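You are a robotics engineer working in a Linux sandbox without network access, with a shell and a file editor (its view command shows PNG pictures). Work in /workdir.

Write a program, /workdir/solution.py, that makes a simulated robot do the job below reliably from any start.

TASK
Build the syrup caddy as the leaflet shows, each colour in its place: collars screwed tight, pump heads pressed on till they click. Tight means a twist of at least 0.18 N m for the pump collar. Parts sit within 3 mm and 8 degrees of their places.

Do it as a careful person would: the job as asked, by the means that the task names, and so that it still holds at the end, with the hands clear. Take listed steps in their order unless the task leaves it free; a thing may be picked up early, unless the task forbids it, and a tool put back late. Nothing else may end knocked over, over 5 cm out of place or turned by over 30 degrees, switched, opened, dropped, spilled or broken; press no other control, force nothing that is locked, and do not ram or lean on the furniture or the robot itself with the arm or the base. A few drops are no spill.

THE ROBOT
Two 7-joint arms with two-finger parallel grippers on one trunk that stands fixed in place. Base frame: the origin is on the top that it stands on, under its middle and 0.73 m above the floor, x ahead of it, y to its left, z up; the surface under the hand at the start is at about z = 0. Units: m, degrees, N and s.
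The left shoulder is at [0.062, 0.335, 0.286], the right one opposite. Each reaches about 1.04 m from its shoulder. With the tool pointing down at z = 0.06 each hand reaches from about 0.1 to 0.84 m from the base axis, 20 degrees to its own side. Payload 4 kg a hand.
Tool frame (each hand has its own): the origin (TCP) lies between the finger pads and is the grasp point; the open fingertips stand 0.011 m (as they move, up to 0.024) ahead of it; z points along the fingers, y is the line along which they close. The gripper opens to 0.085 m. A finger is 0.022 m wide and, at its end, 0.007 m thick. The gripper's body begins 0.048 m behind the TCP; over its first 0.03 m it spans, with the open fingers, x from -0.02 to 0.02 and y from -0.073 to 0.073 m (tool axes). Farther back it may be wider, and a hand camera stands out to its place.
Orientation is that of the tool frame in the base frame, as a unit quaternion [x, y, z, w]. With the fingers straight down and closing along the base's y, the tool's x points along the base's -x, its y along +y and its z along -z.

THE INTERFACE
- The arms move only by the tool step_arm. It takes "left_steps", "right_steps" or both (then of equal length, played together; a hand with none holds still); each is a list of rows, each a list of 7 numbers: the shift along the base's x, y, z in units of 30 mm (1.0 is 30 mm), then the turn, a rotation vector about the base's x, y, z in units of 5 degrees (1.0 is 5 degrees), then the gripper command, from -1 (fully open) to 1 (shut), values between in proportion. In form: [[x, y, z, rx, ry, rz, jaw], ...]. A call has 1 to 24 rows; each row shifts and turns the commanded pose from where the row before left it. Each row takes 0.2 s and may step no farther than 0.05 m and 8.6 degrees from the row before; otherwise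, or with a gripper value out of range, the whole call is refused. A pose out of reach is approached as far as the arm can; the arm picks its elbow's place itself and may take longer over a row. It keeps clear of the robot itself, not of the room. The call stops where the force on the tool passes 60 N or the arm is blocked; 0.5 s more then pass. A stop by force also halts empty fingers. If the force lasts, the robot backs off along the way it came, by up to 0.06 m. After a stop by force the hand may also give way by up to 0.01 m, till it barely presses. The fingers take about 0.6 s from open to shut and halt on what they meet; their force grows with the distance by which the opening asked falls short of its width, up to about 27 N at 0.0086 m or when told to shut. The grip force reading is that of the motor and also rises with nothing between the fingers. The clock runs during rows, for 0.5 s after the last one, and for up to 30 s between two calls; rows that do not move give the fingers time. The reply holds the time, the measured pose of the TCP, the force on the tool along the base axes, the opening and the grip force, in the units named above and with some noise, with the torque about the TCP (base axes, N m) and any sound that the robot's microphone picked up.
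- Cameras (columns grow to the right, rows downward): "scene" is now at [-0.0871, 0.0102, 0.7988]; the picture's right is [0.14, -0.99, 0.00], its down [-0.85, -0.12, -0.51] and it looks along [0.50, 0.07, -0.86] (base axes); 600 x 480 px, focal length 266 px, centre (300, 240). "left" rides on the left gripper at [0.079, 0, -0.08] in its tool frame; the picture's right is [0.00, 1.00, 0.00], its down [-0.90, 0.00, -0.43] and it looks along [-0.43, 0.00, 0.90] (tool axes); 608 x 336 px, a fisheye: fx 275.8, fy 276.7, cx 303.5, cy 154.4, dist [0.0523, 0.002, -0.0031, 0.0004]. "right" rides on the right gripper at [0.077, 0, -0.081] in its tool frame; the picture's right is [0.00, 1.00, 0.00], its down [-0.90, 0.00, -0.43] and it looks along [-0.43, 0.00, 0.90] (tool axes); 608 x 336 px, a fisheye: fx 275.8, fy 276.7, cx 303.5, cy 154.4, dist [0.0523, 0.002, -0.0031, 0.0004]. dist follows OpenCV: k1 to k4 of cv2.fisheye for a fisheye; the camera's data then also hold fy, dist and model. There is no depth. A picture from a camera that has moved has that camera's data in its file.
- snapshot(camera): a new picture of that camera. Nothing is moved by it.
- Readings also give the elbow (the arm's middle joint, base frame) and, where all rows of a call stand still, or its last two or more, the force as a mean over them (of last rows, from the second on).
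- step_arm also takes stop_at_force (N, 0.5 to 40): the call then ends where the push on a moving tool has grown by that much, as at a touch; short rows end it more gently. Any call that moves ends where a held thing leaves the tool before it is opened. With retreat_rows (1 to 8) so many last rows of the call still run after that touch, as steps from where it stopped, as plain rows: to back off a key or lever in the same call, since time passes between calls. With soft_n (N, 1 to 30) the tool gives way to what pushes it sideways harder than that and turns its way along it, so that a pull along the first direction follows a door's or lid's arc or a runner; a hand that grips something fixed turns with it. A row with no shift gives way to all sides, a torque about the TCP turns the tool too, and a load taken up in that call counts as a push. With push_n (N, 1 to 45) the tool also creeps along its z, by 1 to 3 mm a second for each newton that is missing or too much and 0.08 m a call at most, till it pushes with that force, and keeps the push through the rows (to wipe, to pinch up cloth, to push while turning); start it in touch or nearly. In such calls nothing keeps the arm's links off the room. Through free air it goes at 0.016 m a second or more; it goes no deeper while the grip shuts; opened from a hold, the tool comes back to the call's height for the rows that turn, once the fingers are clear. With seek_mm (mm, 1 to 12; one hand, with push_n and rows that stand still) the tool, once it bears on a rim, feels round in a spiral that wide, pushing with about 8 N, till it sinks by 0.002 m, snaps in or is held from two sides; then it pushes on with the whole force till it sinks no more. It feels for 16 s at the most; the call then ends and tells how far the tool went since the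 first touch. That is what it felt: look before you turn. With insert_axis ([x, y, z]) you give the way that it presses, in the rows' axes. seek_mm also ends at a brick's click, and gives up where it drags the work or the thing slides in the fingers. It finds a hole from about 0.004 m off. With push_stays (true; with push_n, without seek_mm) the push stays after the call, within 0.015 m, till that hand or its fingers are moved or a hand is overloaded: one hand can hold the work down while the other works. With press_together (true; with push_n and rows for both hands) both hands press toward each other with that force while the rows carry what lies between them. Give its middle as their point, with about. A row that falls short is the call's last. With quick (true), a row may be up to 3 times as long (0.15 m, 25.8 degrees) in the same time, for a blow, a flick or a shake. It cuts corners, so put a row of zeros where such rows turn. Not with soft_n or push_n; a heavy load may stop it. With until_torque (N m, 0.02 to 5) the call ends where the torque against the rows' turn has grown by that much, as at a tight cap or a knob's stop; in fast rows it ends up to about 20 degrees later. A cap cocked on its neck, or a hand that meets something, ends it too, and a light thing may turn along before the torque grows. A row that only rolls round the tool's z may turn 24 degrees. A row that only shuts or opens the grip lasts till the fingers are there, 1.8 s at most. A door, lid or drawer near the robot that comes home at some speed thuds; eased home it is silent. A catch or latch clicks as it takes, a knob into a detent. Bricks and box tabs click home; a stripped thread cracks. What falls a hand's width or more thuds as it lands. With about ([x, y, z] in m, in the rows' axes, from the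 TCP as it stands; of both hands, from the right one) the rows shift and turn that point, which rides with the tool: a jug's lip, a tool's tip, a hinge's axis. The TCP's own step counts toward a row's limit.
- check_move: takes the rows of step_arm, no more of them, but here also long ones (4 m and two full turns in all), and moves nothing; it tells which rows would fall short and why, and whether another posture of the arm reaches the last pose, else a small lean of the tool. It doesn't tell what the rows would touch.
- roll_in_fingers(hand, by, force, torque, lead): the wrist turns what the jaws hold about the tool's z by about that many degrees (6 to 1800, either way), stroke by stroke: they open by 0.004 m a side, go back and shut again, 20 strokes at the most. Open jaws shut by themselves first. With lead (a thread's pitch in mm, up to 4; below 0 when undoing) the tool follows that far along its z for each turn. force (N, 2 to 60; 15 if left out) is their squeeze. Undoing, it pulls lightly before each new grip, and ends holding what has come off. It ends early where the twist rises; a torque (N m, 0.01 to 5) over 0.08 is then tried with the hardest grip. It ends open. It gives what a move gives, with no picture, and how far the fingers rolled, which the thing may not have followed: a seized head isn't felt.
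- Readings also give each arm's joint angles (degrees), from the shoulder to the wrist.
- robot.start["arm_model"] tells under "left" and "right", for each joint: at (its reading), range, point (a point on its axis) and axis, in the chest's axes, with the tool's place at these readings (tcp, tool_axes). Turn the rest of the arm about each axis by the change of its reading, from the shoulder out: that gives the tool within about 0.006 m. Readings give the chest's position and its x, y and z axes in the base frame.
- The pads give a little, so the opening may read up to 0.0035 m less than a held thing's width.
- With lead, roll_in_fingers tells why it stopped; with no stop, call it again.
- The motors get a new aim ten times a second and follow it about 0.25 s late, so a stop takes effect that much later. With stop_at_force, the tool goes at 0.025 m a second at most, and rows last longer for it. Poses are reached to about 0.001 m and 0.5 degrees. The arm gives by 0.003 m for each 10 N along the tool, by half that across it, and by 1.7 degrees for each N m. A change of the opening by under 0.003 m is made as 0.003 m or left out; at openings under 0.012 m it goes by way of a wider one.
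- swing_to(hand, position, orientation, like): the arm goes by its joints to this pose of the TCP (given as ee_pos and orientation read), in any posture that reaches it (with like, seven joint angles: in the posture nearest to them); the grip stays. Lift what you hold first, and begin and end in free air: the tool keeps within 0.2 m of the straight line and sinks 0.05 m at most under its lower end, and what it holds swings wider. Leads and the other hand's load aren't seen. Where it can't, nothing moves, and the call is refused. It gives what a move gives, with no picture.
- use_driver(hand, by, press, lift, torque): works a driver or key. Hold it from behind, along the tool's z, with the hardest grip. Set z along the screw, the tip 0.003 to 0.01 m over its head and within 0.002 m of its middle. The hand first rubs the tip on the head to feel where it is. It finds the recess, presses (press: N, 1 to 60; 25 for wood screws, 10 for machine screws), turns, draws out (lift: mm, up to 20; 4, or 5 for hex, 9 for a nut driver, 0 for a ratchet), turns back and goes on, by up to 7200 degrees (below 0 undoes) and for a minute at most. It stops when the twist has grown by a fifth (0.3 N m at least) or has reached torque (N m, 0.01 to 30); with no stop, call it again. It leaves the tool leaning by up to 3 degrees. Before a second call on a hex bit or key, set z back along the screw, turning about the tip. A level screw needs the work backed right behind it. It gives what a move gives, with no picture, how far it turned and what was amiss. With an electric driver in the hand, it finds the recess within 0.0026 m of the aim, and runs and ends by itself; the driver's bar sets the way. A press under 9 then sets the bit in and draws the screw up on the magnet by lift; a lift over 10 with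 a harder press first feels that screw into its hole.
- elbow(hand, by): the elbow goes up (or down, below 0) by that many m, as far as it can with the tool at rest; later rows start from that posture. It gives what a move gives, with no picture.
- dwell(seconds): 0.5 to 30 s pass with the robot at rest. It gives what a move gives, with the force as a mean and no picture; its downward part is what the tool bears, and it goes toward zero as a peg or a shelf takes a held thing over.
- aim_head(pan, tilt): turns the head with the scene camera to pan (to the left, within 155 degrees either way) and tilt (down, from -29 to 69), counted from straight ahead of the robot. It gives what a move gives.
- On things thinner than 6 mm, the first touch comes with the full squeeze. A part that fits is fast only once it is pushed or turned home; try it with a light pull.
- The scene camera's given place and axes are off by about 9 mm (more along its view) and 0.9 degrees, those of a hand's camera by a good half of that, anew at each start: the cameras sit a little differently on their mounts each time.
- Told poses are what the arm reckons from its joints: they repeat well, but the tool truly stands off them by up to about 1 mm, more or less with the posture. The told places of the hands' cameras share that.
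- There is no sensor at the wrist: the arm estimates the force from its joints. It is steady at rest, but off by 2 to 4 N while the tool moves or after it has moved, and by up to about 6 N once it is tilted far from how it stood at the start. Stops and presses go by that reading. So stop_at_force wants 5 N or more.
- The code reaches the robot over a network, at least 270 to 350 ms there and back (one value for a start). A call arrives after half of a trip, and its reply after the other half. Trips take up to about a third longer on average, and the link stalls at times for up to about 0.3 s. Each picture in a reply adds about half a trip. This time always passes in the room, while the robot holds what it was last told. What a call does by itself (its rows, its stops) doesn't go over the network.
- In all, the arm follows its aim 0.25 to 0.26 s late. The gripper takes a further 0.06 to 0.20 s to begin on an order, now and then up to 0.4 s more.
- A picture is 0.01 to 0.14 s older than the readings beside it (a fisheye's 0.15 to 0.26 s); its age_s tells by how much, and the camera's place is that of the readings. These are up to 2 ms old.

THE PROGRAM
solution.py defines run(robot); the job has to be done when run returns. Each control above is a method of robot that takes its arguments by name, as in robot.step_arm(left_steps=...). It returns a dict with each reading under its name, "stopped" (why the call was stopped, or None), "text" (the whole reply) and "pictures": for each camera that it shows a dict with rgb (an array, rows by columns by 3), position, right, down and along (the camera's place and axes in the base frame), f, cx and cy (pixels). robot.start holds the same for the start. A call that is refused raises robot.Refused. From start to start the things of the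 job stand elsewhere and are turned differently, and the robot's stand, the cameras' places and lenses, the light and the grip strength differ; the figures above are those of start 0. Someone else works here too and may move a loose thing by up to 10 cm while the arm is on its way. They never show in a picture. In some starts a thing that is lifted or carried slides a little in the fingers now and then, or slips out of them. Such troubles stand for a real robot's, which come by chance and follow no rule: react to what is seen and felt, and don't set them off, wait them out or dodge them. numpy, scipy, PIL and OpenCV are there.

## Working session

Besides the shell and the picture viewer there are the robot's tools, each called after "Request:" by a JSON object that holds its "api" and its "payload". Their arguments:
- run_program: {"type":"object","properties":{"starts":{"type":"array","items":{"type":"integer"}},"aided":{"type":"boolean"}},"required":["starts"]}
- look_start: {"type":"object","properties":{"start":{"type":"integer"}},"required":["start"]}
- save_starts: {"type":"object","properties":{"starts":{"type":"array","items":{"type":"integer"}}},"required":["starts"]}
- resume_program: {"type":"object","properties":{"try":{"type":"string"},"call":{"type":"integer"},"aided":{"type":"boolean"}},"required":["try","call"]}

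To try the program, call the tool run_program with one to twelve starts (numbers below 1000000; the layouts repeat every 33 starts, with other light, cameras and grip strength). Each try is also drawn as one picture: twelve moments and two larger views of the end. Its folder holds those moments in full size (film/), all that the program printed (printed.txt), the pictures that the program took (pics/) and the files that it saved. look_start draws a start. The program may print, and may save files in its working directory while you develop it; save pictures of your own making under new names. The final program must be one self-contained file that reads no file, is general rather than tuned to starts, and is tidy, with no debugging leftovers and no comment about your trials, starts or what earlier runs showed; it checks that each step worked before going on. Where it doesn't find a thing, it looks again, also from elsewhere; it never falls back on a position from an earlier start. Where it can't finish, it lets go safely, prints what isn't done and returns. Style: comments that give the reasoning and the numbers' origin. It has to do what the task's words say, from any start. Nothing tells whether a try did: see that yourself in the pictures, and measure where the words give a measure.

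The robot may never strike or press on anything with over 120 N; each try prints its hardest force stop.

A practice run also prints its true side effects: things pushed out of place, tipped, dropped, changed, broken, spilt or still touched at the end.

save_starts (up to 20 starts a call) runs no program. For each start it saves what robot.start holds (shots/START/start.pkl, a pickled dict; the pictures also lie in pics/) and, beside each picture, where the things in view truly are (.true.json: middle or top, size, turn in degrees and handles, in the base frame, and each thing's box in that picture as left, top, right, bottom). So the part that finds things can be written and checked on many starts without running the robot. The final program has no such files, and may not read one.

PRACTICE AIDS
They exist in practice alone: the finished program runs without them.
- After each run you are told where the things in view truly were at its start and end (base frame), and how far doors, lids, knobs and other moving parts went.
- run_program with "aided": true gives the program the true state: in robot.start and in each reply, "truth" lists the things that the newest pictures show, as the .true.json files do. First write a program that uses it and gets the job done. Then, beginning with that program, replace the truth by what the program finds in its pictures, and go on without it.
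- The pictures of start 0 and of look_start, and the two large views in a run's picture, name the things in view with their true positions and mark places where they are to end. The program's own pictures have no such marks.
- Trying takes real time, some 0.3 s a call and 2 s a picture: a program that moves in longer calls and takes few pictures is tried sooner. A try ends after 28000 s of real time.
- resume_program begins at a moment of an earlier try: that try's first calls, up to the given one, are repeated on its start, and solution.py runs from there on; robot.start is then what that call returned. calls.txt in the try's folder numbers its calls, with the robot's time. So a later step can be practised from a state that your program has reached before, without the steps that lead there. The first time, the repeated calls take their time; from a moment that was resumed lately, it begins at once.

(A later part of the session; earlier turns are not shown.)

```bash
cd /workdir; cat src/p2*.py src/p3*.py
```

```text
# ---------------------------------------------------------------------------------------- pictures

class View:
    """One picture of a hand's fisheye camera."""

    def __init__(self, number, picture, camera, tool, opening):
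        self.number, self.camera, self.tool, self.opening = number, camera, tool, opening
        self.rgb = picture['rgb']
        self.focal = np.array([picture['f'], picture['fy']], np.float32)
        self.middle = np.array([picture['cx'], picture['cy']], np.float32)
        self.series = np.r_[picture['dist'][::-1], 1.0].astype(np.float32)
        self.told = shift(*picture['position'])
        self.told[:3, :3] = Rotation.from_matrix(np.c_[picture['right'], picture['down'], picture['along']]).as_matrix()
        self._clear, self._masks = None, {}

    @property
    def pose(self):
        return self.told @ self.camera.mount

    @property
    def eye(self):
        return self.pose[:3, 3]

    def project(self, points):
        pose = self.pose.astype(np.float32)
        x, y, z = pose[:3, :3].T @ (points.reshape(-1, 3).T.astype(np.float32) - pose[:3, 3:])
        aside = np.sqrt(x * x + y * y) + 1e-12
        angle = np.minimum(np.arctan2(aside, z), 1.6)
        scale = angle * np.polyval(self.series, angle * angle) / aside
        return (self.middle + self.focal * np.stack([x * scale, y * scale], -1)).reshape(*points.shape[:-1], 2)

    def rays(self, pixels):
        """Unit rays in the camera's own axes."""
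        flat = (pixels - self.middle) / self.focal
        angle = bent = norm(flat) + 1e-12
        for _ in range(8):
            angle = bent / np.polyval(self.series, angle ** 2)
        return np.c_[flat * (np.sin(angle) / bent)[:, None], np.cos(angle)]

    @property
    def clear(self):
        """The pixels that show the room: inside the lens's circle and not behind the own fingers."""
        if self._clear is None:
            rows, columns = self.rgb.shape[:2]
            self._clear = np.zeros((rows, columns), np.uint8)
            cv2.circle(self._clear, (columns // 2, rows // 2), 316, 1, -1)
            balls = hand_balls(self.opening)
            balls = balls[balls[:, 2] > -0.09]
            centres = carry(self.tool, balls[:, :3])
            sizes = 1.15 * self.focal[0] * (balls[:, 3] + MM) / norm(centres - self.eye)
            for pixel, size in zip(self.project(centres), sizes):
                cv2.circle(self._clear, tuple(np.rint(pixel).astype(int).tolist()), int(size + 1), 0, -1)
            self._clear[[0, 1, -2, -1]] = self._clear[:, [0, 1, -2, -1]] = 0
        return self._clear

    def cover(self, thing):
        """Takes a held thing's pixels out of those that show the room."""
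        for prism in thing.shape:
            rim = cv2.convexHull(np.rint(self.project(carry(thing.pose, prism.corners))).astype(np.int32))
            cv2.fillConvexPoly(self.clear, rim, 0)
            cv2.polylines(self.clear, [rim], True, 0, 3)

    def mask(self, colour):
        """How well each pixel matches a colour, in 255ths. Labels and highlights on the syrup colours are filled in."""
        if colour not in self._masks:
            mask = (255 * likeness(colour, self.rgb / self.camera.white)).astype(np.uint8)
            if colour in COLOURS:
                rims, _ = cv2.findContours((mask > 127).astype(np.uint8), cv2.RETR_EXTERNAL, cv2.CHAIN_APPROX_SIMPLE)
                cv2.drawContours(mask, rims, -1, 255, -1)
            self._masks[colour] = mask
        return self._masks[colour]

    def read(self, image, pixels):
        """The nearest pixels of an image of this view; those outside it read its border."""
        x, y = np.rint(pixels[..., 0]).astype(int), np.rint(pixels[..., 1]).astype(int)
        return image[y.clip(0, image.shape[0] - 1), x.clip(0, image.shape[1] - 1)]

    def colours(self, pixels):
        """Interpolated colours at rows of pixels, scaled so that white paper is 1."""
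        return cv2.remap(self.rgb, pixels.astype(np.float32), None, cv2.INTER_LINEAR) / self.camera.white


@dataclass
class Camera:
    mount: np.ndarray = field(default_factory=shift)    # its true pose in the frame of the told one
    white: np.ndarray = field(default_factory=lambda: np.full(3, 150, np.float32))


def calibrate(views):
    """Sets the camera's mount so that rays to the same spot meet, and returns those spots.

    The told mount is off by up to 10 mm. Views that differ in yaw, pitch and place pin all six figures.
    """
    sift = cv2.SIFT_create(contrastThreshold=0.012, enable_precise_upscale=True)
    found = []
    for view in views:
        keys, marks = sift.detectAndCompute(cv2.cvtColor(view.rgb, cv2.COLOR_RGB2GRAY), view.clear)
        found.append((view.rays(np.array([key.pt for key in keys])), np.sqrt(marks / marks.sum(1, keepdims=True))))
    pairs = [(i, j, found[i][0][best.queryIdx], found[j][0][best.trainIdx])
             for i, j in itertools.combinations(range(len(views)), 2)
             for best, second in cv2.BFMatcher().knnMatch(found[i][1], found[j][1], k=2)
             if best.distance < 0.8 * second.distance]
    first, other, first_rays, other_rays = map(np.array, zip(*pairs))
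    told = np.array([view.told for view in views])

    def mount(figures):
        pose = shift(*figures[:3])
        pose[:3, :3] = Rotation.from_rotvec(figures[3:]).as_matrix()
        return pose

    def meet(figures):
        """By how many pixels each pair of rays misses, where they come closest, and whether that is sound."""
        poses = told @ mount(figures)
        a = np.einsum('nij,nj->ni', poses[first, :3, :3], first_rays)
        b = np.einsum('nij,nj->ni', poses[other, :3, :3], other_rays)
        base, across = poses[other, :3, 3] - poses[first, :3, 3], cross(a, b)
        sine = norm(across)
        ranges = np.array([np.sum(cross(base, ray) * across, 1) / sine ** 2 for ray in (b, a)])
        miss = np.sum(base * across, 1) / sine / np.hypot(*ranges) * views[0].focal[0]
        sound = (ranges.min(0) > 0.1) & (ranges.max(0) < 0.8) & (sine > 0.1)
        return miss, poses[first, :3, 3] + a * ranges[0][:, None], sound

    figures = np.zeros(6)
    for gate in (12, 4, 1.5):
        miss, spots, sound = meet(figures)
        good = sound & (np.abs(miss) < gate)
        figures = least_squares(lambda f: meet(f)[0][good], figures, loss='cauchy', f_scale=gate / 4, x_scale=MM).x
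    if good.sum() < 300:
        raise Trouble('too few spots to calibrate the camera')
    views[0].camera.mount = mount(figures)
    for view in views:
        view._clear = None
    return spots[good]


# --------------------------------------------------------------------------------- fitting outlines

def ramp(value, zero, one):
    return np.minimum(np.maximum((value - zero) / (one - zero), 0), 1)


def likeness(colour, rgb):
    """How well white-balanced pixels match a colour, from 0 to 1.

    Shade hardly changes the logarithms of red over green and of green over blue. Measured as (red, yellow):
    lime (-0.55, 1.0), mango (0.45, 1.2), ginger (1.1, 0.2), cloth (0.2, 0.9), boards (0.2, 0.35), top (0.2, 0.15).
    Highlights draw each of them toward (0, 0).
    """
    logs = np.log(rgb + 0.03)
    red, yellow = logs[..., 0] - logs[..., 1], logs[..., 1] - logs[..., 2]
    light = np.maximum(rgb[..., 0], rgb[..., 1])
    if colour == 'lime':
        return ramp(red, -0.08, -0.25) * ramp(yellow, 0.0, 0.2)
    if colour == 'mango':
        shaded = ramp(red - 0.12 * yellow, 0.17, 0.27) * ramp(yellow, 0.45, 0.7) * ramp(yellow - red, 0.0, 0.2)
        shining = ramp(light, 1.15, 1.35) * ramp(red, 0.15, 0.25) * ramp(yellow - 0.4 * red, 0.0, 0.08)
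        return np.maximum(shaded, shining)
    if colour == 'ginger':
        return ramp(red - 0.8 * yellow, 0.17, 0.35) * ramp(red, 0.22, 0.4)
    if colour == 'cloth':
        return ramp(yellow, 0.5, 0.7) * ramp(red - 0.12 * yellow, 0.22, 0.14) * ramp(red, -0.05, 0.05)
    if colour == 'board':
        return ramp(yellow - 0.5 * red, 0.12, 0.2) * ramp(yellow, 0.75, 0.6) * ramp(red, 0.03, 0.1)
    grey = ramp(red + yellow, 0.26, 0.12) * ramp(red - yellow, -0.4, -0.2)
    if colour == 'black':
        return ramp(light, 0.5, 0.33) * ramp(red + yellow, 0.45, 0.25) * ramp(red - yellow, -0.6, -0.3)
    if colour == 'white':
        return grey * ramp(light, 0.5, 0.62) * ramp(red + yellow, -0.2, -0.1)
    return grey


class Screens:
    """The boxes round some things' prisms, to tell what they hide."""

    def __init__(self, things, grow=0.0):
        boxes = [(thing.pose @ shift(*prism.middle), prism.half + grow) for thing in things for prism in thing.shape]
        self.poses = np.array([pose for pose, _ in boxes]).reshape(-1, 4, 4)
        self.halves = np.array([half for _, half in boxes]).reshape(-1, 3)

    def hide(self, points, eye, behind=False):
        """Whether a box lies between the eye and each point; with `behind`, anywhere on that line of sight."""
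        if not len(points) or not len(self.poses):
            return np.zeros(len(points), bool)
        # Only the boxes that reach into the cone from the eye to the points need testing.
        to_boxes, ahead = self.poses[:, :3, 3] - eye, unit(points.mean(0) - eye)
        widths = np.degrees(np.pi / 2 * norm(self.halves) / norm(to_boxes))
        near = angle_between(to_boxes, ahead) < widths + angle_between(points - eye, ahead).max()
        axes, halves = self.poses[near, :3, :3].transpose(2, 0, 1), self.halves[near].T[..., None]
        start, way = -np.sum(axes * to_boxes[near], -1, keepdims=True), axes @ (points - eye).T + 1e-12
        a, b = (-halves - start) / way, (halves - start) / way
        enter, leave = np.minimum(a, b).max(0), np.maximum(a, b).min(0)
        return ((enter < leave) & ((enter < 1) | behind) & (leave > 0)).any(0)


def outline(thing, pose, eye, spacing):
    """Points on the thing's edges as seen from the eye, `spacing` radians apart.

    Returns the points, their outward normals and whether each lies on the outer outline.
    """
    ahead = unit(carry(pose, thing.middle) - eye)
    right = unit(cross(ahead, np.eye(3)[np.argmin(np.abs(ahead))]))
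    axes = np.array([right, cross(ahead, right), ahead]).T
    rims = [rim for rim, way in RIMS.get(thing.kind, ())
            if pose[:3, :3] @ way @ unit(eye - carry(pose, rim.middle)) > 0.2]
    points, normals, hulls = [], [], []
    for prism in thing.shape + rims:
        corners = (carry(pose, prism.corners) - eye) @ axes
        flat = 1000 * corners[:, :2] / corners[:, 2:].clip(0.01)
        ring = corners[cv2.convexHull(flat.astype(np.float32), returnPoints=False)[:, 0]]
        after = np.concatenate([ring[1:], ring[:1]])
        hulls.append(unit(cross(after, ring)))
        run = np.append(0, np.cumsum(norm(unit(after) - unit(ring))))
        at = np.interp(np.arange(spacing / 2, run[-1], spacing), run, np.arange(len(run)))
        edge, part = at.astype(int), (at % 1)[:, None]
        points.append(ring[edge] * (1 - part) + after[edge] * part)
        normals.append(hulls[-1][edge])
    counts = [len(some) for some in points]
    on_rim = np.repeat(np.arange(len(points)) >= len(thing.shape), counts)
    on_label = on_rim & np.repeat([prism.half[2] > 0 for prism in thing.shape + rims], counts)
    points, normals = np.concatenate(points), np.concatenate(normals)
    beside = unit(points) + 0.005 * normals
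    outer = np.all([(sides @ beside.T).max(0) > 0 for sides in hulls[:len(thing.shape)]], 0)
    points = points @ axes.T + eye
    keep = outer != on_rim
    if thing.kind == 'caddy':
        # Walls and mouths are darker than the faces that look up, so all normals are to point from dark to light.
        owner, height = np.repeat(np.arange(len(counts)), counts), carry(inverse(pose), points)[:, 2]
        tops = np.array([prism.corners[-1, 2] for prism in thing.shape + rims])
        keep, on_label = on_rim | ((owner > 0) & (height < tops[owner] - MM)), owner == len(thing.shape)
        outer[:] = False
    if thing.kind in ('caddy', 'pump'):     # only these hide some of their own inner edges
        keep[keep & ~outer] = ~Screens([thing.placed(pose)], -0.8 * MM).hide(points[keep & ~outer], eye)
    normals[on_label] *= -1                 # the colour ends at a label just as at the outline
    return points[keep], normals[keep] @ axes.T, (outer | on_label)[keep]


def find_edges(colour, view, points, normals, outer, span):
    """Along each normal, within `span` pixels: how many pixels off the edge is, how distinct, and whether in view."""
    step = 1.0 if span > 3 else 0.5
    offsets = np.arange(-span - 3, span + 3.01, step)
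    pixels = view.project(points)
    across = view.project(points + normals * (norm(points - view.eye) / view.focal[0])[:, None]) - pixels
    rgb = view.colours(pixels[:, None] + offsets[:, None] * across[:, None])

    def at(values, by):
        return values[:, int((3 + by) / step):][:, :int(2 * span / step) + 1]

    match = likeness('grey' if colour == 'white' else colour, rgb)      # white is grey in the shade
    inside, outside = (at(match, -1.5) + at(match, -3)) / 2, (at(match, 2) + at(match, 3)) / 2
    change = at(rgb, 1) - at(rgb, -1)
    contrast = norm(change) / (norm(at(rgb, 0)) + 0.1)
    if colour in COLOURS:
        # Faces seen at a grazing angle are washed out, so an edge counts a little even without the colour inside it.
        fading = 0.2 * (span > 3) * (at(match, -1) - at(match, 1)).clip(0)
        strength = (0.3 + 0.7 * inside) * (1 - outside) * (contrast + fading)
    elif colour == 'black':
        strength = (0.8 * inside + 0.2) * contrast * (change.sum(-1) > 0)
    else:
        strength = (inside + 0.05) * np.sqrt(contrast) * (0.65 - 0.3 * outside)
    strength = np.where(outer[:, None], strength, contrast * (0.3 + 0.7 * np.maximum(inside, outside)))
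    if colour == 'metal':
        strength = (0.3 + 0.7 * outside) * contrast * (change.sum(-1) > 0)
    offsets = at(offsets[None], 0)[0]
    best = offsets[np.argmax(strength * np.exp(-0.5 * (offsets / span) ** 2), 1)]
    near = np.abs(offsets - best[:, None]) <= 1.01
    peak = (strength * near).max(1)
    weights = near * (strength - 0.6 * peak[:, None]).clip(0) + 1e-9
    seen = view.read(view.clear, pixels - 2 * across) & view.read(view.clear, pixels + 2 * across)
    return weights @ offsets / weights.sum(1), ramp(peak, 0.05, 0.22), seen > 0


def fit(thing, pose, views, screens, slack, spans=(8, 8, 5, 3, 2, 2), frame=None):
    """Moves a pose till the thing's outline lies on the edges in the pictures.

    `slack` holds how far it is likely to be off: three shifts in mm and three turns in degrees, along the
    axes of `frame` (the base's if left out). `spans` are the pixels searched to each side, round by round.
    Returns the pose and the share of the outline that was found. A thing in plain view gives 0.5 to 0.8, one
    that is half hidden or shaded about 0.3, and chance up to 0.2: the limits on shares below follow from that.
    The share is 0 if too little of the thing would be in view to tell.
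    """
    axes = np.eye(3) if frame is None else frame[:3, :3]
    scale = np.r_[np.multiply(slack[:3], MM), np.radians(slack[3:])]
    pose, so_far, share = pose.copy(), np.zeros(6), 0.0
    for span in spans:
        centre, rows, unseen = carry(pose, thing.middle), [], 0
        for view in views:
            spacing = np.clip(thing.reach / norm(centre - view.eye) / 14, 0.006, 0.02) * (2 if span > 3 else 1)
            points, normals, outer = outline(thing, pose, view.eye, spacing)
            offsets, distinct, seen = find_edges(thing.colour, view, points, normals, outer, span)
            seen &= ~screens.hide(points, view.eye) & (outer | (span <= 5) | (thing.kind == 'caddy'))
            slope = np.c_[normals @ axes, cross(points - centre, normals) @ axes] * scale
            rows.append(np.c_[slope * (view.focal[0] / norm(points - view.eye))[:, None], offsets, distinct][seen])
            unseen += np.sum(~seen)
        rows = np.concatenate(rows or [np.zeros((0, 8))])
        if len(rows) < 8:
            return pose, 0.0
        slopes, offsets, distinct = rows[:, :6], rows[:, 6], rows[:, 7]
        step = np.zeros(6)
        for noise in (span, span / 2, span / 4):
            # Neighbouring points err alike, so each counts as a fifth of a measurement.
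            weights = distinct / (1 + ((offsets - slopes @ step) / noise) ** 2) ** 2 / noise ** 2 / 5
            step = np.linalg.solve((slopes.T * weights) @ slopes + np.eye(6), (slopes.T * weights) @ offsets - so_far)
        so_far += step
        found = distinct / (1 + (offsets - slopes @ step) ** 2)
        share = found.sum() / (len(rows) + 0.15 * unseen)
        if thing.kind == 'caddy':
            # Its long edges still match after a push along them, so the short ones have to match too.
            short = (unit(slopes[:, :3] / scale[:3]) @ pose[:3, 0]) ** 2
            share = min(share, found @ short / short.sum())
        spin = Rotation.from_rotvec(axes @ (step * scale)[3:]).as_matrix()
        pose[:3, :3] = spin @ pose[:3, :3]
        pose[:3, 3] = spin @ (pose[:3, 3] - centre) + centre + axes @ (step * scale)[:3]
    return pose, share


def search(thing, pose, view, screens, slack, frame=None, tries=16):
    """As fit, for one close picture. Edges lie near each other there, so it also tries poses round the best so far."""
    axes = np.eye(3) if frame is None else frame[:3, :3]
    best = fit(thing, pose, [view], screens, slack, (12, 8, 5, 5, 3, 2), frame)
    for k, figures in enumerate(np.random.default_rng(0).normal(size=(tries, 6)) * slack):
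        start, figures = (pose, figures) if k < tries / 2 else (best[0], figures / 3)
        centre, spin = carry(start, thing.middle), axes @ figures[3:]
        start = shift(*centre + axes @ figures[:3] * MM) @ turn(unit(spin), norm(spin)) @ shift(*-centre) @ start
        spans = (12, 8, 5, 5, 3, 2) if k < tries / 2 else (5, 5, 3, 2)
        best = max(best, fit(thing, start, [view], screens, slack, spans, frame), key=lambda found: found[1])
    return best


def turned_to_spout(head, views, screens):
    """A head's pose, turned to where the pictures show its spout, which is too small for a fit to tell."""
    turns = np.arange(-180, 180, 4)
    poses = np.array([head.pose @ turn('z', by) for by in turns])
    # Five points along the spout have to show the colour, and those beside it should not.
    # One that is hidden, or in line with the head's own body, tells nothing.
    probes = carry(poses, grid(np.linspace(19, 36, 5), [-9, -3, 0, 3, 9], [17]).reshape(-1, 3) * MM)
    body = Screens([Thing('head', pose=head.pose, shape=head.shape[:3])], -MM)
    total, count = 0.06, 0.1
    for view in views:
        pixels = view.project(probes)
        hidden = screens.hide(probes.reshape(-1, 3), view.eye) | body.hide(probes.reshape(-1, 3), view.eye, True)
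        shown = view.read(view.clear, pixels) * ~hidden.reshape(len(turns), -1)
        total, count = total + shown * likeness(head.colour, view.colours(pixels)), count + shown
    match = (total / count).reshape(-1, 5, 5)
    along = np.maximum(match[..., 2], 0.7 * match[..., 1:4].max(-1))  # a highlight may leave only its edges coloured
    scores = np.sort(along)[:, :2].mean(1) - 0.4 * match[..., ::4].mean((1, 2)) - np.abs(turns) / 2000
    best = scores.argmax()
    return poses[best] if abs(turns[best]) > 4 and scores[best] > scores[turns == 0] + 0.35 else head.pose


def lettering_up(pose, views, screens):
    """A plate's pose, or the same turned over if the pictures show its lettering in the lower half."""
    strokes = np.zeros(2)
    for view in views:
        side = np.sign(pose[:3, 1] @ (view.eye - pose[:3, 3]))
        points = carry(pose, grid(np.arange(-16, 17), [2 * side], [8, 11, 14, 22, 25, 28])[:, 0] * MM)
        pixels = view.project(points)
        shown = view.read(view.clear, pixels) * ~screens.hide(points.reshape(-1, 3), view.eye).reshape(-1, 6)
        # Pale strokes make steps along a line, which a highlight doesn't. They count where both halves show.
        steps = np.abs(np.diff(view.colours(pixels)[..., 2], axis=0)) * shown[1:] * shown[1:, ::-1]
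        strokes += steps.reshape(-1, 2, 3).sum((0, 2))
    return pose @ shift(z=36 * MM) @ turn('y', 180) if strokes[0] > strokes[1] + 1 else pose


@functools.cache
def skin_of(kind):
    """160 points spread evenly over a kind's surface, and their normals, as long as the area that each stands for."""
    part = Thing(kind, pose=shift())
    cell = part.reach / 30
    points = part.middle + cell * grid(*[np.arange(-30, 31)] * 3).reshape(-1, 3)
    points = points[np.abs(part.distance(points)) < cell / 2]
    chosen, gaps = [], np.full(len(points), np.inf)
    while len(chosen) < 160:
        chosen.append(points[gaps.argmax()])
        gaps = np.minimum(gaps, norm(points - chosen[-1]))
    chosen = np.array(chosen)
    normals = unit(part.distance(chosen[:, None] + cell * np.eye(3))
                   - part.distance(chosen[:, None] - cell * np.eye(3)))
    return chosen, normals * len(points) * cell ** 2 / len(chosen)


class Patches:
    """The patches of a part's colour that some views show round a spot. They rate many poses at once, edges aside."""

    def __init__(self, part, spot, views, screens, alike):
        self.part, self.cell, self.sheets = part, part.reach / 20, []
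        for view in views:
            frame = shift(*view.eye) @ inverse(resting(spot - view.eye))
            across = np.arange(-44, 45) * self.cell
            points = carry(frame, grid(across, across, [norm(spot - view.eye)]).reshape(-1, 3))
            pixels = view.project(points)
            match, clear = view.read(view.mask(part.colour), pixels) / 255, view.read(view.clear, pixels)
            # The colour tells nothing where a known thing has it too, and its lack little where the part may be hidden.
            pro = clear * match * ~alike.hide(points, view.eye, True)
            contra = clear * (1 - match) * (1 - 0.8 * screens.hide(points, view.eye))
            self.sheets.append((inverse(frame), norm(spot - view.eye), np.stack([pro, contra], 1).reshape(89, 89, 2)))

    def overlap(self, poses, blur=0.5):
        """For each pose, the area that its silhouettes and the patches have in common, over that of both together."""
        points, normals = skin_of(self.part.kind)
        common, both = np.zeros(len(poses)), 1e-9
        for frame, distance, sheet in self.sheets:
            seen = frame @ poses
            local = carry(seen, points)
            cells = np.rint(local[..., :2] * (distance / self.cell / local[..., 2:]) + 44).astype(int).clip(0, 88)
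            areas = np.maximum(-np.sum((normals @ seen[:, :3, :3].swapaxes(1, 2)) * local, -1) / distance, 0)
            blurred = cv2.GaussianBlur(sheet, (0, 0), blur)
            pro, contra = np.einsum('ijk,ij->ki', blurred[cells[..., 0], cells[..., 1]], areas)
            common, both = common + pro, both + contra + sheet[..., 0].sum() * self.cell ** 2
        return common / both

    def likeliest(self, spot, floor):
        """The poses that overlap best, the best first: random ones are bred in ever smaller steps."""
        part, random = self.part, np.random.default_rng(0)
        poses = np.tile(shift(*spot), (1, 1, 1))
        for number, size in enumerate((1, 0.4, 0.3, 0.25, 0.2, 0.15, 0.12, 0.09, 0.06, 0.04, 0.03)):
            brood = np.repeat(poses[:, None], 20 if number else 2400, 1)
            steps = size * random.normal(size=(*brood.shape[:2], 6)) * (np.arange(brood.shape[1]) > 0)[:, None]
            brood[..., :3, 3] += 0.4 * part.reach * steps[..., :3]
            turns = Rotation.from_rotvec((1 if number else 2) * steps[..., 3:].reshape(-1, 3)).as_matrix()
            brood[..., :3, :3] = turns.reshape(*steps.shape[:2], 3, 3) @ brood[..., :3, :3]
            feet = brood.reshape(-1, 4, 4) @ shift(*-part.middle)
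            sunk = (floor - carry(feet, skin_of(part.kind)[0][:30])[..., 2].min(1)).clip(0)
            scores = (self.overlap(feet, 0.5 + 6 * min(size, 0.5)) - 30 * sunk).reshape(brood.shape[:2])
            if number:
                brood, scores = brood[np.arange(len(brood)), scores.argmax(1)], scores.max(1)
            poses = brood.reshape(-1, 4, 4)[np.argsort(-scores.ravel())[:48 - 4 * number]]
        return poses @ shift(*-part.middle)
```

```bash
cd /workdir; ls runs/037_start201 runs/037_start201/film; cat runs/037_start201/printed.txt; sed -n 360,400p runs/037_start201/calls.txt | cut -c1-220
```

```text
runs/037_start201:
calls.txt
film
film.png
pics
printed.txt
solution.py

runs/037_start201/film:
00_0s.png
01_49s.png
02_152s.png
03_242s.png
04_391s.png
05_654s.png
06_1110s.png
07_1371s.png
08_1689s.png
09_2086s.png
10_2730s.png
11_3332s.png
Trying again: the mango head slipped out of the fingers.
Trying again: the mango head can't be found.
Trying again: the mango head can't be found.
Trying again: the mango head can't be found.
Trying again: the mango head can't be found.
Trying again: the mango head can't be found.
Trying again: the mango head can't be found.
Trying again: the mango head can't be found.
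Trying again: the mango head can't be found.
Trying again: the mango head can't be found.
Stopped: the mango head couldn't be built in. Not done: head (mango), plate (lime), plate (mango), plate (ginger)
360 1126.3 s step_arm
361 1126.6 s snapshot
362 1129.6 s step_arm
363 1136.5 s swing_to
364 1144.0 s swing_to
365 1144.3 s snapshot
366 1151.1 s step_arm
367 1151.4 s snapshot
368 1155.3 s step_arm
369 1158.8 s step_arm
370 1160.5 s step_arm
371 1163.4 s step_arm
372 1164.4 s step_arm
373 1171.7 s swing_to
374 1174.6 s swing_to
375 1175.0 s snapshot
376 1178.7 s swing_to
377 1179.1 s snapshot
378 1182.5 s swing_to
379 1182.8 s snapshot
380 1189.0 s swing_to
381 1189.3 s snapshot
382 1192.7 s swing_to
383 1193.0 s snapshot
384 1196.1 s swing_to
385 1196.4 s snapshot
386 1204.8 s swing_to
387 1205.1 s snapshot
388 1207.8 s swing_to
389 1208.1 s snapshot
390 1209.8 s swing_to
391 1210.1 s snapshot
392 1212.9 s swing_to
393 1213.3 s snapshot
394 1218.9 s swing_to
395 1219.2 s snapshot
396 1222.0 s swing_to
397 1222.3 s snapshot
398 1226.5 s swing_to
399 1226.8 s snapshot
400 1231.2 s swing_to
```

View /workdir/runs/037_start201/film.png

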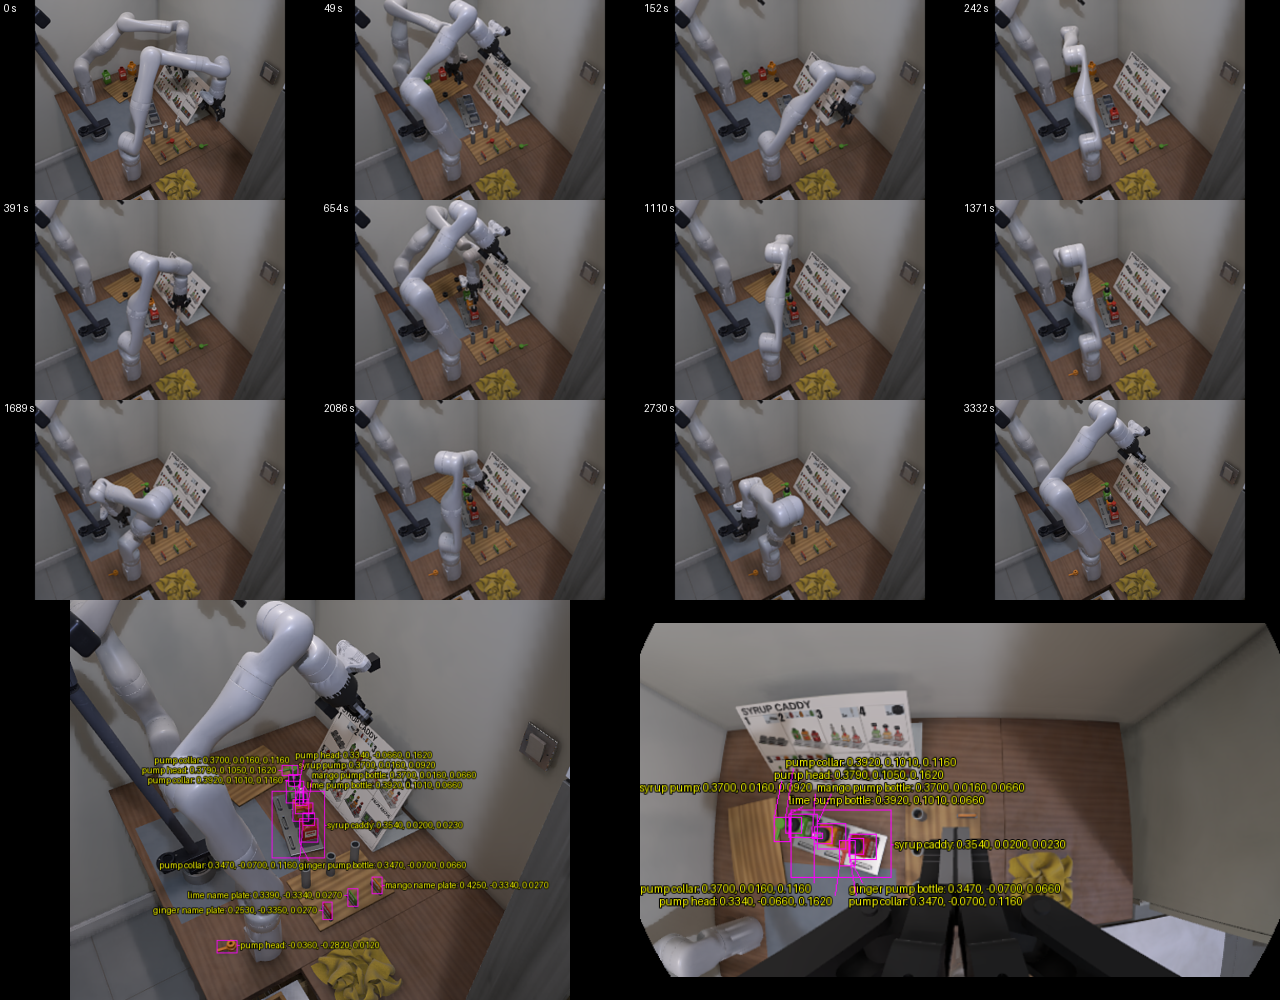

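```bash
cd /workdir; python3 - <<'E'
import cv2,numpy as np
ims=[cv2.imread(f'runs/037_start{n}/film.png')[600:] for n in (198,221)]
cv2.imwrite('tmp/z.png',np.vstack(ims))
E
cat runs/037_start198/printed.txt runs/037_start221/printed.txt; cat dev/drop.py dev/skew.py dev/mk.sh; cat dev/world.py; nproc
```

```text
Trying again: the fingers didn't close on the black collar as they should.
Trying again: the ginger plate slipped out of the fingers.
Trying again: no way was found to get the ginger plate to its place.
Trying again: no way was found to get the ginger plate to its place.
Trying again: the fingers didn't close on the ginger plate as they should.
Trying again: the fingers didn't close on the ginger plate as they should.
Trying again: the fingers didn't close on the ginger plate as they should.
Trying again: no way was found to get the ginger plate to its place.
Trying again: no way was found to get the ginger plate to its place.
Trying again: no way was found to get the ginger plate to its place.
Trying again: no way was found to get the ginger plate to its place.
Stopped: the ginger plate couldn't be built in. Not done: plate (ginger)
Trying again: the mango plate slipped out of the fingers.
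Trying again: the mango plate slipped out of the fingers.
Trying again: no way was found to get the mango plate to its place.
Trying again: the fingers didn't close on the mango plate as they should.
Trying again: no way was found to get the mango plate to its place.
Trying again: no way was found to get the mango plate to its place.
Trying again: no way was found to get the mango plate to its place.
Trying again: no way was found to get the mango plate to its place.
Trying again: no way was found to get the mango plate to its place.
Trying again: no way was found to get the mango plate to its place.
Stopped: the mango plate couldn't be built in. Not done: plate (mango)


# ---- injected drops (development only) ----
_start = int(os.getcwd().split('start')[-1]); _rng = np.random.default_rng(_start + 7); _seen = set(); _plan = {}
def _prob(kind): return (1.0 if kind == 'plate' else 0) if _start % 2 == 0 else (0 if kind == 'plate' else 0.45)
_take = Job.take
def take(self, arm, part, grasp, tool):
    _take(self, arm, part, grasp, tool); _plan.pop(arm.name, None)
    if part not in _seen:
        _seen.add(part)
        if _rng.random() < _prob(part.kind): _plan[arm.name] = _rng.choice(['lift', 'swing', 'down'])
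Job.take = take
_call2 = Arm.call
def call(self, control, **k):
    phase = _plan.get(self.name) if self.held is not None else None; key = self.name + '_steps'; rows = k.get(key, [])
    if phase == 'swing' and control == 'swing_to':
        mid = self.joints + _rng.uniform(.15, .9) * (np.radians(k['like']) - self.joints); _plan.pop(self.name); self.swing(mid); rows = [[0] * 7]
    elif phase in ('lift', 'down') and len(rows) > 4 and rows[0][2] * (1 if phase == 'lift' else -1) > 0.1:
        _plan.pop(self.name); _call2(self, control, **{key: rows[:_rng.integers(2, len(rows) - 1)]})
    else: return _call2(self, control, **k)
    log('DROP', self.held, phase, P(self.held.pose)); jaw = 1 - 2 * (self.opening + .008) / .085
    _call2(self, 'step_arm', **{key: [[*_rng.normal(size=2) * .1, 0, 0, 0, 0, jaw]] * 3}); self.grip(0)
    return _call2(self, control, **k) if False else dict(stopped='recaught')
Arm.call = call


# ---- plates only, gripped askew (development only) ----
_start = int(os.getcwd().split('start')[-1]); _seen = set()
_lr = Job.learn_room
def learn_room(self):
    _lr(self); self.find_missing()
    for p in self.parts: p.built = p.kind != 'plate'
Job.learn_room = learn_room; Job.review = lambda s: None
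_cf = Job.confirm
def confirm(self, part, view):
    r = _cf(self, part, view)
    if r and part not in _seen: part.pose = part.pose @ turn('z', 11.0 * (-1) ** len(_seen)); _seen.add(part); log('SKEWED', part)
    return r
Job.confirm = confirm
if _start % 2 == 0:
    _s3 = search
    def search(thing, pose, *a): return (pose, 0.0) if thing.kind == 'plate' and in_holder(thing, shift()) is not None and tilt_of(pose) < 8 and not thing.__dict__.get('was') else _s3(thing, pose, *a)
    _tk = Job.take
    def take(self, arm, part, *a):
        part.was = part.__dict__.get('n', 0); part.n = part.was + 1; _tk(self, arm, part, *a)
    Job.take = take
cd /workdir; cat src/p*.py dev/hooks.py $1 > solution.py; python3 -m py_compile solution.py && rm -rf __pycache__; wc -l solution.py
"""rebuild the world of a run's survey offline"""
from off import *
import contextlib
class _R:
    class Refused(Exception): pass
def job_of(run,learn=True):
    D=load(run); n=int(run.split('start')[1]); r=_R(); r.start=pickle.load(open('/workdir/shots/%d/start.pkl'%(n%33),'rb'))
    j=Job(r); w=j.world; w.views=D['V'][:18]; D['T']={x['name']+str(i):x for i,x in enumerate(ALLT[n%33])} if n%33 in ALLT else None
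    if learn:
        f=f'/workdir/tmp/sp_{run}.pkl'
        if os.path.exists(f): sp=pickle.load(open(f,'rb'))
        else:
            sp=[]
            for vs in (w.views[:9],w.views[9:18]):
                keep=vs[0].camera.mount; vs[0].camera.mount=Camera().mount; sp.append(calibrate(vs))
            sp=(np.concatenate(sp),[w.views[0].camera.mount,w.views[9].camera.mount]); pickle.dump(sp,open(f,'wb'))
        w.views[0].camera.mount,w.views[9].camera.mount=sp[1]
        j.survey=lambda arm:arm.name; j.find_missing=lambda:None
        old=M.calibrate; M.calibrate=lambda name:sp[0] if name=='left' else np.zeros((0,3))
        try: j.learn_room()
        finally: M.calibrate=old
    return j,D
def job_at(run,k,upto=None):
    """the job as it stood at checkpoint k, with the views up to `upto`"""
    D=load(run); n=int(run.split('start')[1]); r=_R(); r.start=pickle.load(open('/workdir/shots/%d/start.pkl'%(n%33),'rb'))
    j=Job(r); c=D['cks'][k]; w=j.world; w.things[:]=[]; parts={}
    for kind,colour,pose,shape,seat,built,fast,sure,since,i in c['things']:
        if shape:
            prisms=[Prism.__new__(Prism) for _ in shape]
            for p,d in zip(prisms,shape): p.__dict__=d
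        t=Thing(kind,colour,pose,prisms if shape else None,seat,built,fast,sure,since); w.things.append(t)
        if i>=0: parts[i]=t
        if kind in('caddy','leaflet'): setattr(w,kind,t)
    j.parts=[parts[i] for i in sorted(parts)]; w.walls,w.order,w.floor,w.bumps=c['walls'],c['order'],D['floor'],D['bumps']
    j.arms[0].readings.update(c['readings']); w.views=D['V'][:upto or c['n']]
    return j,D
def part(j,kind,colour=None): return next(p for p in j.parts if p.kind==kind and not p.built and colour in(None,p.colour))
def P(T): return '[%.1f %.1f %.1f|t%.1f y%.1f]'%(*(T[:3,3]*1000),tilt_of(T),yaw_of(T))
2
```

View /workdir/tmp/z.png

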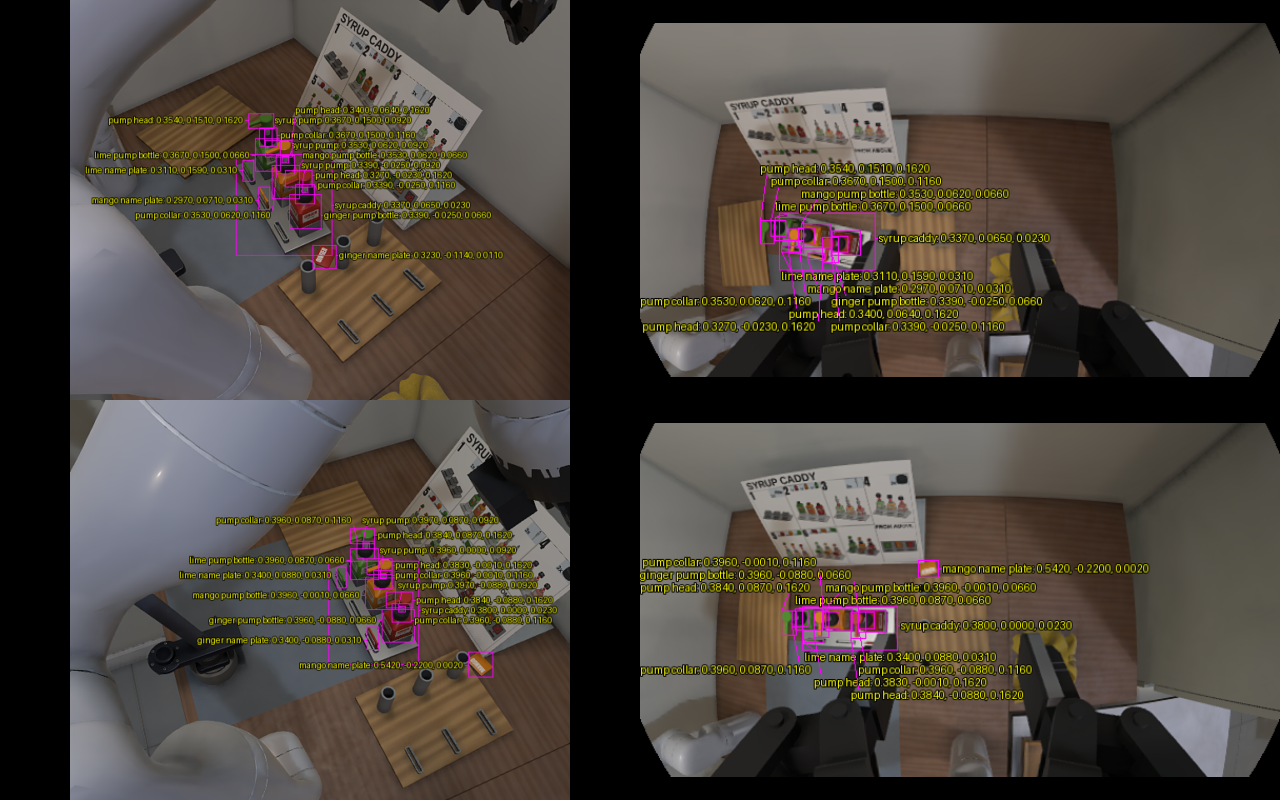

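```bash
cd /workdir; cat dev/hooks.py; cat dev/L; ls dev; cat dev/off.py | head -60
```

```text
# ---- development hooks (not part of the final program) ----
import builtins, pickle, time, traceback, sys, os
cv2.setNumThreads(1)
_log = open('log.txt', 'w'); _J = []; _truths = []; _truth = {}
def log(*a): builtins.print('%6.1f %5.0f' % (_J[0].arms[0].readings['time'] if _J else 0, time.process_time()), *a, file=_log, flush=True)
def print(*a): log('PRINT', *a); builtins.print(*[str(x)[:90] for x in a])
def P(T): return '[%.1f %.1f %.1f|t%.1f y%.1f]' % (*(T[:3, 3] * 1000), tilt_of(T), yaw_of(T))
def _f(x):
    if isinstance(x, np.ndarray): return P(x) if x.shape == (4, 4) else str(np.round(x, 4)) if x.size < 8 else '<arr>'
    if isinstance(x, dict): return ' | '.join(l for l in x.get('text', '').split('\n') if not l.startswith(('left_', 'right_', 'time', 'chest', 'head pan')))[:330]
    if isinstance(x, Arm): return x.name
    if isinstance(x, Thing): return str(x)
    if isinstance(x, View): return 'v%d' % x.number
    if isinstance(x, Grasp): return 'G%s' % (x.style,)
    if isinstance(x, (tuple, list)): return '(' + ' '.join(_f(y) for y in x[:6]) + ')'
    if isinstance(x, float): return '%.4g' % x
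    return str(x)
def _wrap(cls, name, after=None, enter=False):
    old = getattr(cls, name)
    def new(self, *a, **k):
        if enter: log('>', name, _f(a))
        try: r = old(self, *a, **k)
        except Trouble as e: log('!', name, _f(a), e); raise
        if not enter or after: log('=', name, _f(a), '->', _f(r), after(self, r, *a) if after else '')
        return r
    setattr(cls, name, new)
_NAMES = {'bottle': 'bottle', 'pump': 'syrup pump', 'collar': 'collar', 'head': 'pump head', 'plate': 'name plate', 'caddy': 'caddy'}
def _err(t):
    c = [x for x in _truth.get('t') or [] if _NAMES[t.kind] in x['name'] and (t.kind not in ('bottle', 'plate') or t.colour in x['name'])]
    if t.pose is None: return 'none'
    if not c: return P(t.pose)
    m = carry(t.pose, np.array([.013, 0, .0115])) if t.kind == 'head' else t.centre
    x = min(c, key=lambda x: norm(m - x['centre']))
    return '%s ERR%s true t%s y%s' % (P(t.pose), ((m - x['centre']) * 1000).round(1), x['tilt'], x['yaw'])
_call = Arm.call; _n = [0]
def call(self, control, **k):
    try: return _call(self, control, **k)
    finally:
        r = self.readings; h = self.name; _n[0] += 1
        log('  ', _n[0], control, h[0], {a: (len(b) if 'steps' in a else b) for a, b in k.items() if a not in ('hand', 'position', 'orientation', 'like')}, P(self.tool), 'F', r[h + '_contact_force'], 'w', r[h + '_grip_width'],
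            'q', np.round(r[h + '_joint angles']).astype(int).tolist(), r.get('stopped') or '', *[(a, r.pop(a)) for a in ('heard', 'fingers rolled', 'strokes') if a in r])
Arm.call = call
class _Spy:
    def __init__(s, r): s._r = r
    def __getattr__(s, a): return getattr(s._r, a)
    def snapshot(s, **k):
        r = s._r.snapshot(**k); _n[0] += 1; t = r.get('truth'); _truth['t'] = t['things'] if isinstance(t, dict) else t; _truths.append(_truth['t']); return r
_fit = fit
def fit(thing, pose, views, *a, **k):
    r = _fit(thing, pose, views, *a, **k)
    if len(views) == 1 and not _quiet and sys._getframe(1).f_code.co_name in ('confirm', 'measure_held', 'measure_seat', 'check', 'tighten', 'review'): _note('fit', thing, views[0], pose, r, a[1:])
    return r
def _note(w, thing, v, pose, r, a): log('    ' + w, thing, _f(v), P(pose), '->', P(r[0]), 'share %.2f' % r[1]); _fits.append((v.number, thing.kind, thing.colour, pose, r[0], r[1], a))
_search = search; _quiet = []
def search(thing, pose, view, *a):
    _quiet.append(1); r = _search(thing, pose, view, *a); _quiet.pop()
    if len(a) < 4: _note('search', thing, view, pose, r, a[1:])
    return r
_fits = []
_wrap(Job, 'recognise', lambda s, r, t, *_: _err(t)); _wrap(Job, 'confirm', lambda s, r, t, v: _err(t))
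_wrap(Job, 'measure_held', lambda s, r, a: _err(a.held) + ' inhand ' + P(inverse(a.grasp))); _wrap(Job, 'measure_seat', lambda s, r, p, v: 'caddy ' + _err(s.world.caddy))
_wrap(Job, 'lower', lambda s, r, a, p, *_: 'high %.1f' % ((a.held.pose - p)[2, 3] * 1000)); _wrap(Arm, 'feel_in', lambda s, r, *_: ''); _wrap(Planner, 'to_pick'); _wrap(Planner, 'to_go_on'); _wrap(Job, 'check', lambda s, r, p, v: _err(p))
for _m in ('find', 'look_at', 'survey', 'build_in', 'set_down', 'hand_over', 'tighten', 'insert', 'press_head', 'get_rid', 'review', 'aim_spout'): _wrap(Job, _m, enter=True)
_init = Job.__init__
def init(self, robot): _init(self, robot); _J.append(self)
Job.__init__ = init
_cks = []
def _state(j):
    w = j.world
    T = [(t.kind, t.colour, t.pose, None if t.kind in SHAPES else [p.__dict__ for p in t.shape], t.seat, t.built, t.fast, t.sure, t.since, j.parts.index(t) if t in j.parts else -1) for t in w.things]
    return dict(call=_n[0], time=j.arms[0].readings['time'], things=T, walls=w.walls, order=w.order, n=len(w.views), jaws=[a.jaw for a in j.arms],
                readings={k: v for k, v in j.arms[0].readings.items() if k not in ('pictures', 'truth')})
_bi = Job.build_in
def build_in(self, part):
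    if all(a.held is None for a in self.arms): _cks.append(_state(self)); log('CK', len(_cks) - 1, 'call', _n[0])
    return _bi(self, part)
Job.build_in = build_in
def restore(j, D, k):
    c = D['cks'][k]; w = j.world; w.things[:] = []; parts = {}
    for kind, colour, pose, shape, seat, built, fast, sure, since, i in c['things']:
        if shape:
            prisms = [Prism.__new__(Prism) for _ in shape]
            for p, d in zip(prisms, shape): p.__dict__ = d
        t = Thing(kind, colour, pose, prisms if shape else None, seat, built, fast, sure, since); w.things.append(t)
        if i >= 0: parts[i] = t
        if kind in ('caddy', 'leaflet'): setattr(w, kind, t)
    j.parts = [parts[i] for i in sorted(parts)]; w.walls, w.order, w.floor, w.bumps = c['walls'], c['order'], D['floor'], D['bumps']
    j.arms[0].readings.update(c['readings']); _n[0] = c['call']
    for a, jaw, d in zip(j.arms, c['jaws'], (D['views'][0], D['views'][len(SURVEY)])): a.jaw, a.camera.mount, a.camera.white = jaw, d['mount'], d['white']
    for i, d in enumerate(D['views'][:c['n']]):
        v = View.__new__(View); v.__dict__.update({k: d[k] for k in ('rgb', 'tool', 'opening', 'focal', 'middle', 'series', 'told')}, number=i, _clear=None, _masks={})
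        v.camera = j.arms[not np.array_equal(d['mount'], j.arms[0].camera.mount)].camera; w.views.append(v); _truths.append(D['truths'][i])
RESUME = None
def dump():
    w = _J[0].world
    V = [dict(rgb=v.rgb, tool=v.tool, opening=v.opening, focal=v.focal, middle=v.middle, series=v.series, told=v.told, mount=v.camera.mount, white=v.camera.white) for v in w.views]
    pickle.dump(dict(views=V, fits=_fits, truths=_truths, things=[(t.kind, t.colour, t.pose) for t in w.things], walls=w.walls, floor=w.floor, bumps=w.bumps, cks=_cks), open('dump.pkl', 'wb'))
_run = run
def run(robot):
    spy = _Spy(robot)
    if RESUME:
        D = pickle.load(open('/workdir/runs/%s/dump.pkl' % RESUME[0], 'rb')); spy.start = D['cks'][RESUME[1]]['readings']
        Job.learn_room = lambda j: restore(j, D, RESUME[1])
    try: _run(spy)
    except Exception: log(traceback.format_exc()); builtins.print('CRASH', traceback.format_exc()[-300:])
    finally: log('end'); dump()
_wrap(Job, 'sticks')
_wrap(Planner, 'in_the_way')
#!/bin/sh
# L run from to [grep -v pattern]
awk -v a=$2 -v b=$3 '$1>=a && $1<=b' /workdir/runs/$1/log.txt | grep -Ev "${4:-ZZZ}" | sed -E "s/\{'(left|right)_steps': /{/; s/'stop_at_force'/sf/; s/ q \[[^]]*\]//; s/stopped in row ([0-9]+) \((left|right) hand\): the force on the tool changed by as much as asked.*/TOUCH\1/; s/^ *([0-9]+)\.[0-9] +[0-9]+ +/\1 /; s/step_arm/st/; s/swing_to/sw/; s/ \{\}//" | cut -c1-${W:-200}
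H
L
base.py
cal.py
drop.py
ends.py
ex1.py
ex2.py
ex3.py
ex4.py
ex5.py
exlib.py
flip.py
held.py
held2.py
hooks.py
kin.py
leaf.py
lost.py
mk.sh
moved.py
near.py
off.py
pics.py
plan.py
quiet.py
raw.py
skew.py
slid2.py
slides.py
slips.py
some.py
spout.py
sub.py
surv.py
survr.py
swings.py
tilts.py
viz.py
world.py
wrap.py
x1.py
x10.py
x2.py
x3.py
x4.py
x5.py
x6.py
x7.py
x8.py
x9.py
"""offline harness"""
import sys,glob,pickle,time,os
src=''.join(open(f).read() for f in sorted(glob.glob('/workdir/src/p*.py')))
open('/workdir/tmp/all%d.tmp'%os.getpid(),'w').write(src); os.replace('/workdir/tmp/all%d.tmp'%os.getpid(),'/workdir/tmp/all.py')
sys.path.insert(0,'/workdir/tmp'); sys.path.insert(0,'/workdir/dev')
sys.dont_write_bytecode=True
from all import *
import all as M
from viz import sheet
ALLT=pickle.load(open('/workdir/tmp/allt.pkl','rb'))
RUNS={int(d.split('start')[1]):d for d in sorted(glob.glob('/workdir/runs/00[89]_start*')+glob.glob('/workdir/runs/01[01]_start*')) if os.path.exists(d+'/shots.pkl')}
def qpose(p,q):
    T=shift(*p); T[:3,:3]=Rotation.from_quat(q).as_matrix(); return T
def views_of(n,cache=True):
    S=pickle.load(open(RUNS[n]+'/shots.pkl','rb')); cams={h:Camera() for h in('left','right')}
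    V=[View(i,s,cams[s['cam']],qpose(s['read'][s['cam']+'_ee_pos'],s['read'][s['cam']+'_orientation']),s['read'][s['cam']+'_grip_width']) for i,s in enumerate(S)]
    f=f'/workdir/tmp/c{n}.pkl'
    if cache and os.path.exists(f): C=pickle.load(open(f,'rb'))
    else:
        C={}
        for h in cams: sp=calibrate([v for v in V if v.camera is cams[h]]); C[h]=(cams[h].mount,sp)
        pickle.dump(C,open(f,'wb'))
    for h in cams: cams[h].mount=C[h][0]
    return V,np.concatenate([C[h][1] for h in cams])
def bright(im,g=.7): return (255*(im/255.)**g).astype(np.uint8)
def draw(v,things,im=None,k=1,W=None,col=(0,255,255)):
    if im is None: im=cv2.resize(bright(v.rgb),None,fx=k,fy=k,interpolation=cv2.INTER_CUBIC)
    for t in things:
        if (t.centre-v.eye)@v.pose[:3,2]<0.03: continue
        p,_,_=outline(t,t.pose,v.eye,0.008)
        if W is not None: p=p[~W.screens(t).hide(p,v.eye)]
        for x,y in (v.project(p)+.5)*k-.5: cv2.circle(im,(int(round(x)),int(round(y))),0,col,-1)
    return im
def crop(v,t,W=None,k=3,r=45,things=None):
    im=draw(v,things or [t],k=k,W=W); x,y=np.rint(v.project(t.centre)*k).astype(int); R=r*k
    im=cv2.copyMakeBorder(im,R,R,R,R,0); x=np.clip(x,0,608*k); y=np.clip(y,0,336*k); return np.ascontiguousarray(im[y:y+2*R,x:x+2*R])
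NAMES={'bottle':'bottle','pump':'syrup pump','collar':'collar','head':'pump head','plate':'name plate','caddy':'caddy'}
def tcentre(t): return carry(t.pose,np.array([.013,0,.0115])) if t.kind=='head' else t.centre
def err(t,L):
    c=[x for x in L if NAMES[t.kind] in x['name'] and (t.kind not in('bottle','plate') or t.colour in x['name'])]
    x=min(c,key=lambda x:norm(tcentre(t)-x['centre'])); e=(tcentre(t)-x['centre'])*1000
    dy=0
    if x['tilt']<3 and t.kind in('bottle','head','plate','caddy'):
        per={'bottle':90,'plate':180}.get(t.kind,360); dy=(yaw_of(t.pose)-x['yaw']+(90 if t.kind=='head' else 0)+per/2)%per-per/2
    return e,dy,tilt_of(t.pose),x['tilt']
def load(run):
    D=pickle.load(open(f'/workdir/runs/{run}/dump.pkl','rb')); V=[]; cams={}
    for i,d in enumerate(D['views']):
        v=View.__new__(View); v.number=i; v.tool=d['tool']; v.opening=d['opening']; v.rgb=d['rgb']; v.focal=d['focal']; v.middle=d['middle']; v.series=d['series']; v.told=d['told']
        v.camera=cams.setdefault(d['mount'].tobytes(),Camera(d['mount'],d['white'])); v._clear=None; v._masks={}; V.append(v)
    D['V']=V; return D
def showfits(D,nums,k=2,box=None,kinds=None):
    ims=[]
    for n in nums:
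        v=D['V'][n]; im=cv2.resize(bright(v.rgb),None,fx=k,fy=k,interpolation=cv2.INTER_CUBIC); best={}
        for f in D['fits']:
            if f[0]==n and (kinds is None or f[1] in kinds) and f[5]>=best.get(f[1:3],(0,)*6)[5]: best[f[1:3]]=f
        for f in best.values(): draw(v,[Thing(f[1],f[2],f[4])],im,k,col=(255,0,255) if f[1]=='caddy' else (0,255,255))
        if box: im=im[box[1]*k:box[3]*k,box[0]*k:box[2]*k]
        im=np.ascontiguousarray(im); cv2.putText(im,str(n),(4,16),0,.6,(255,255,0),2); ims.append(im)
```

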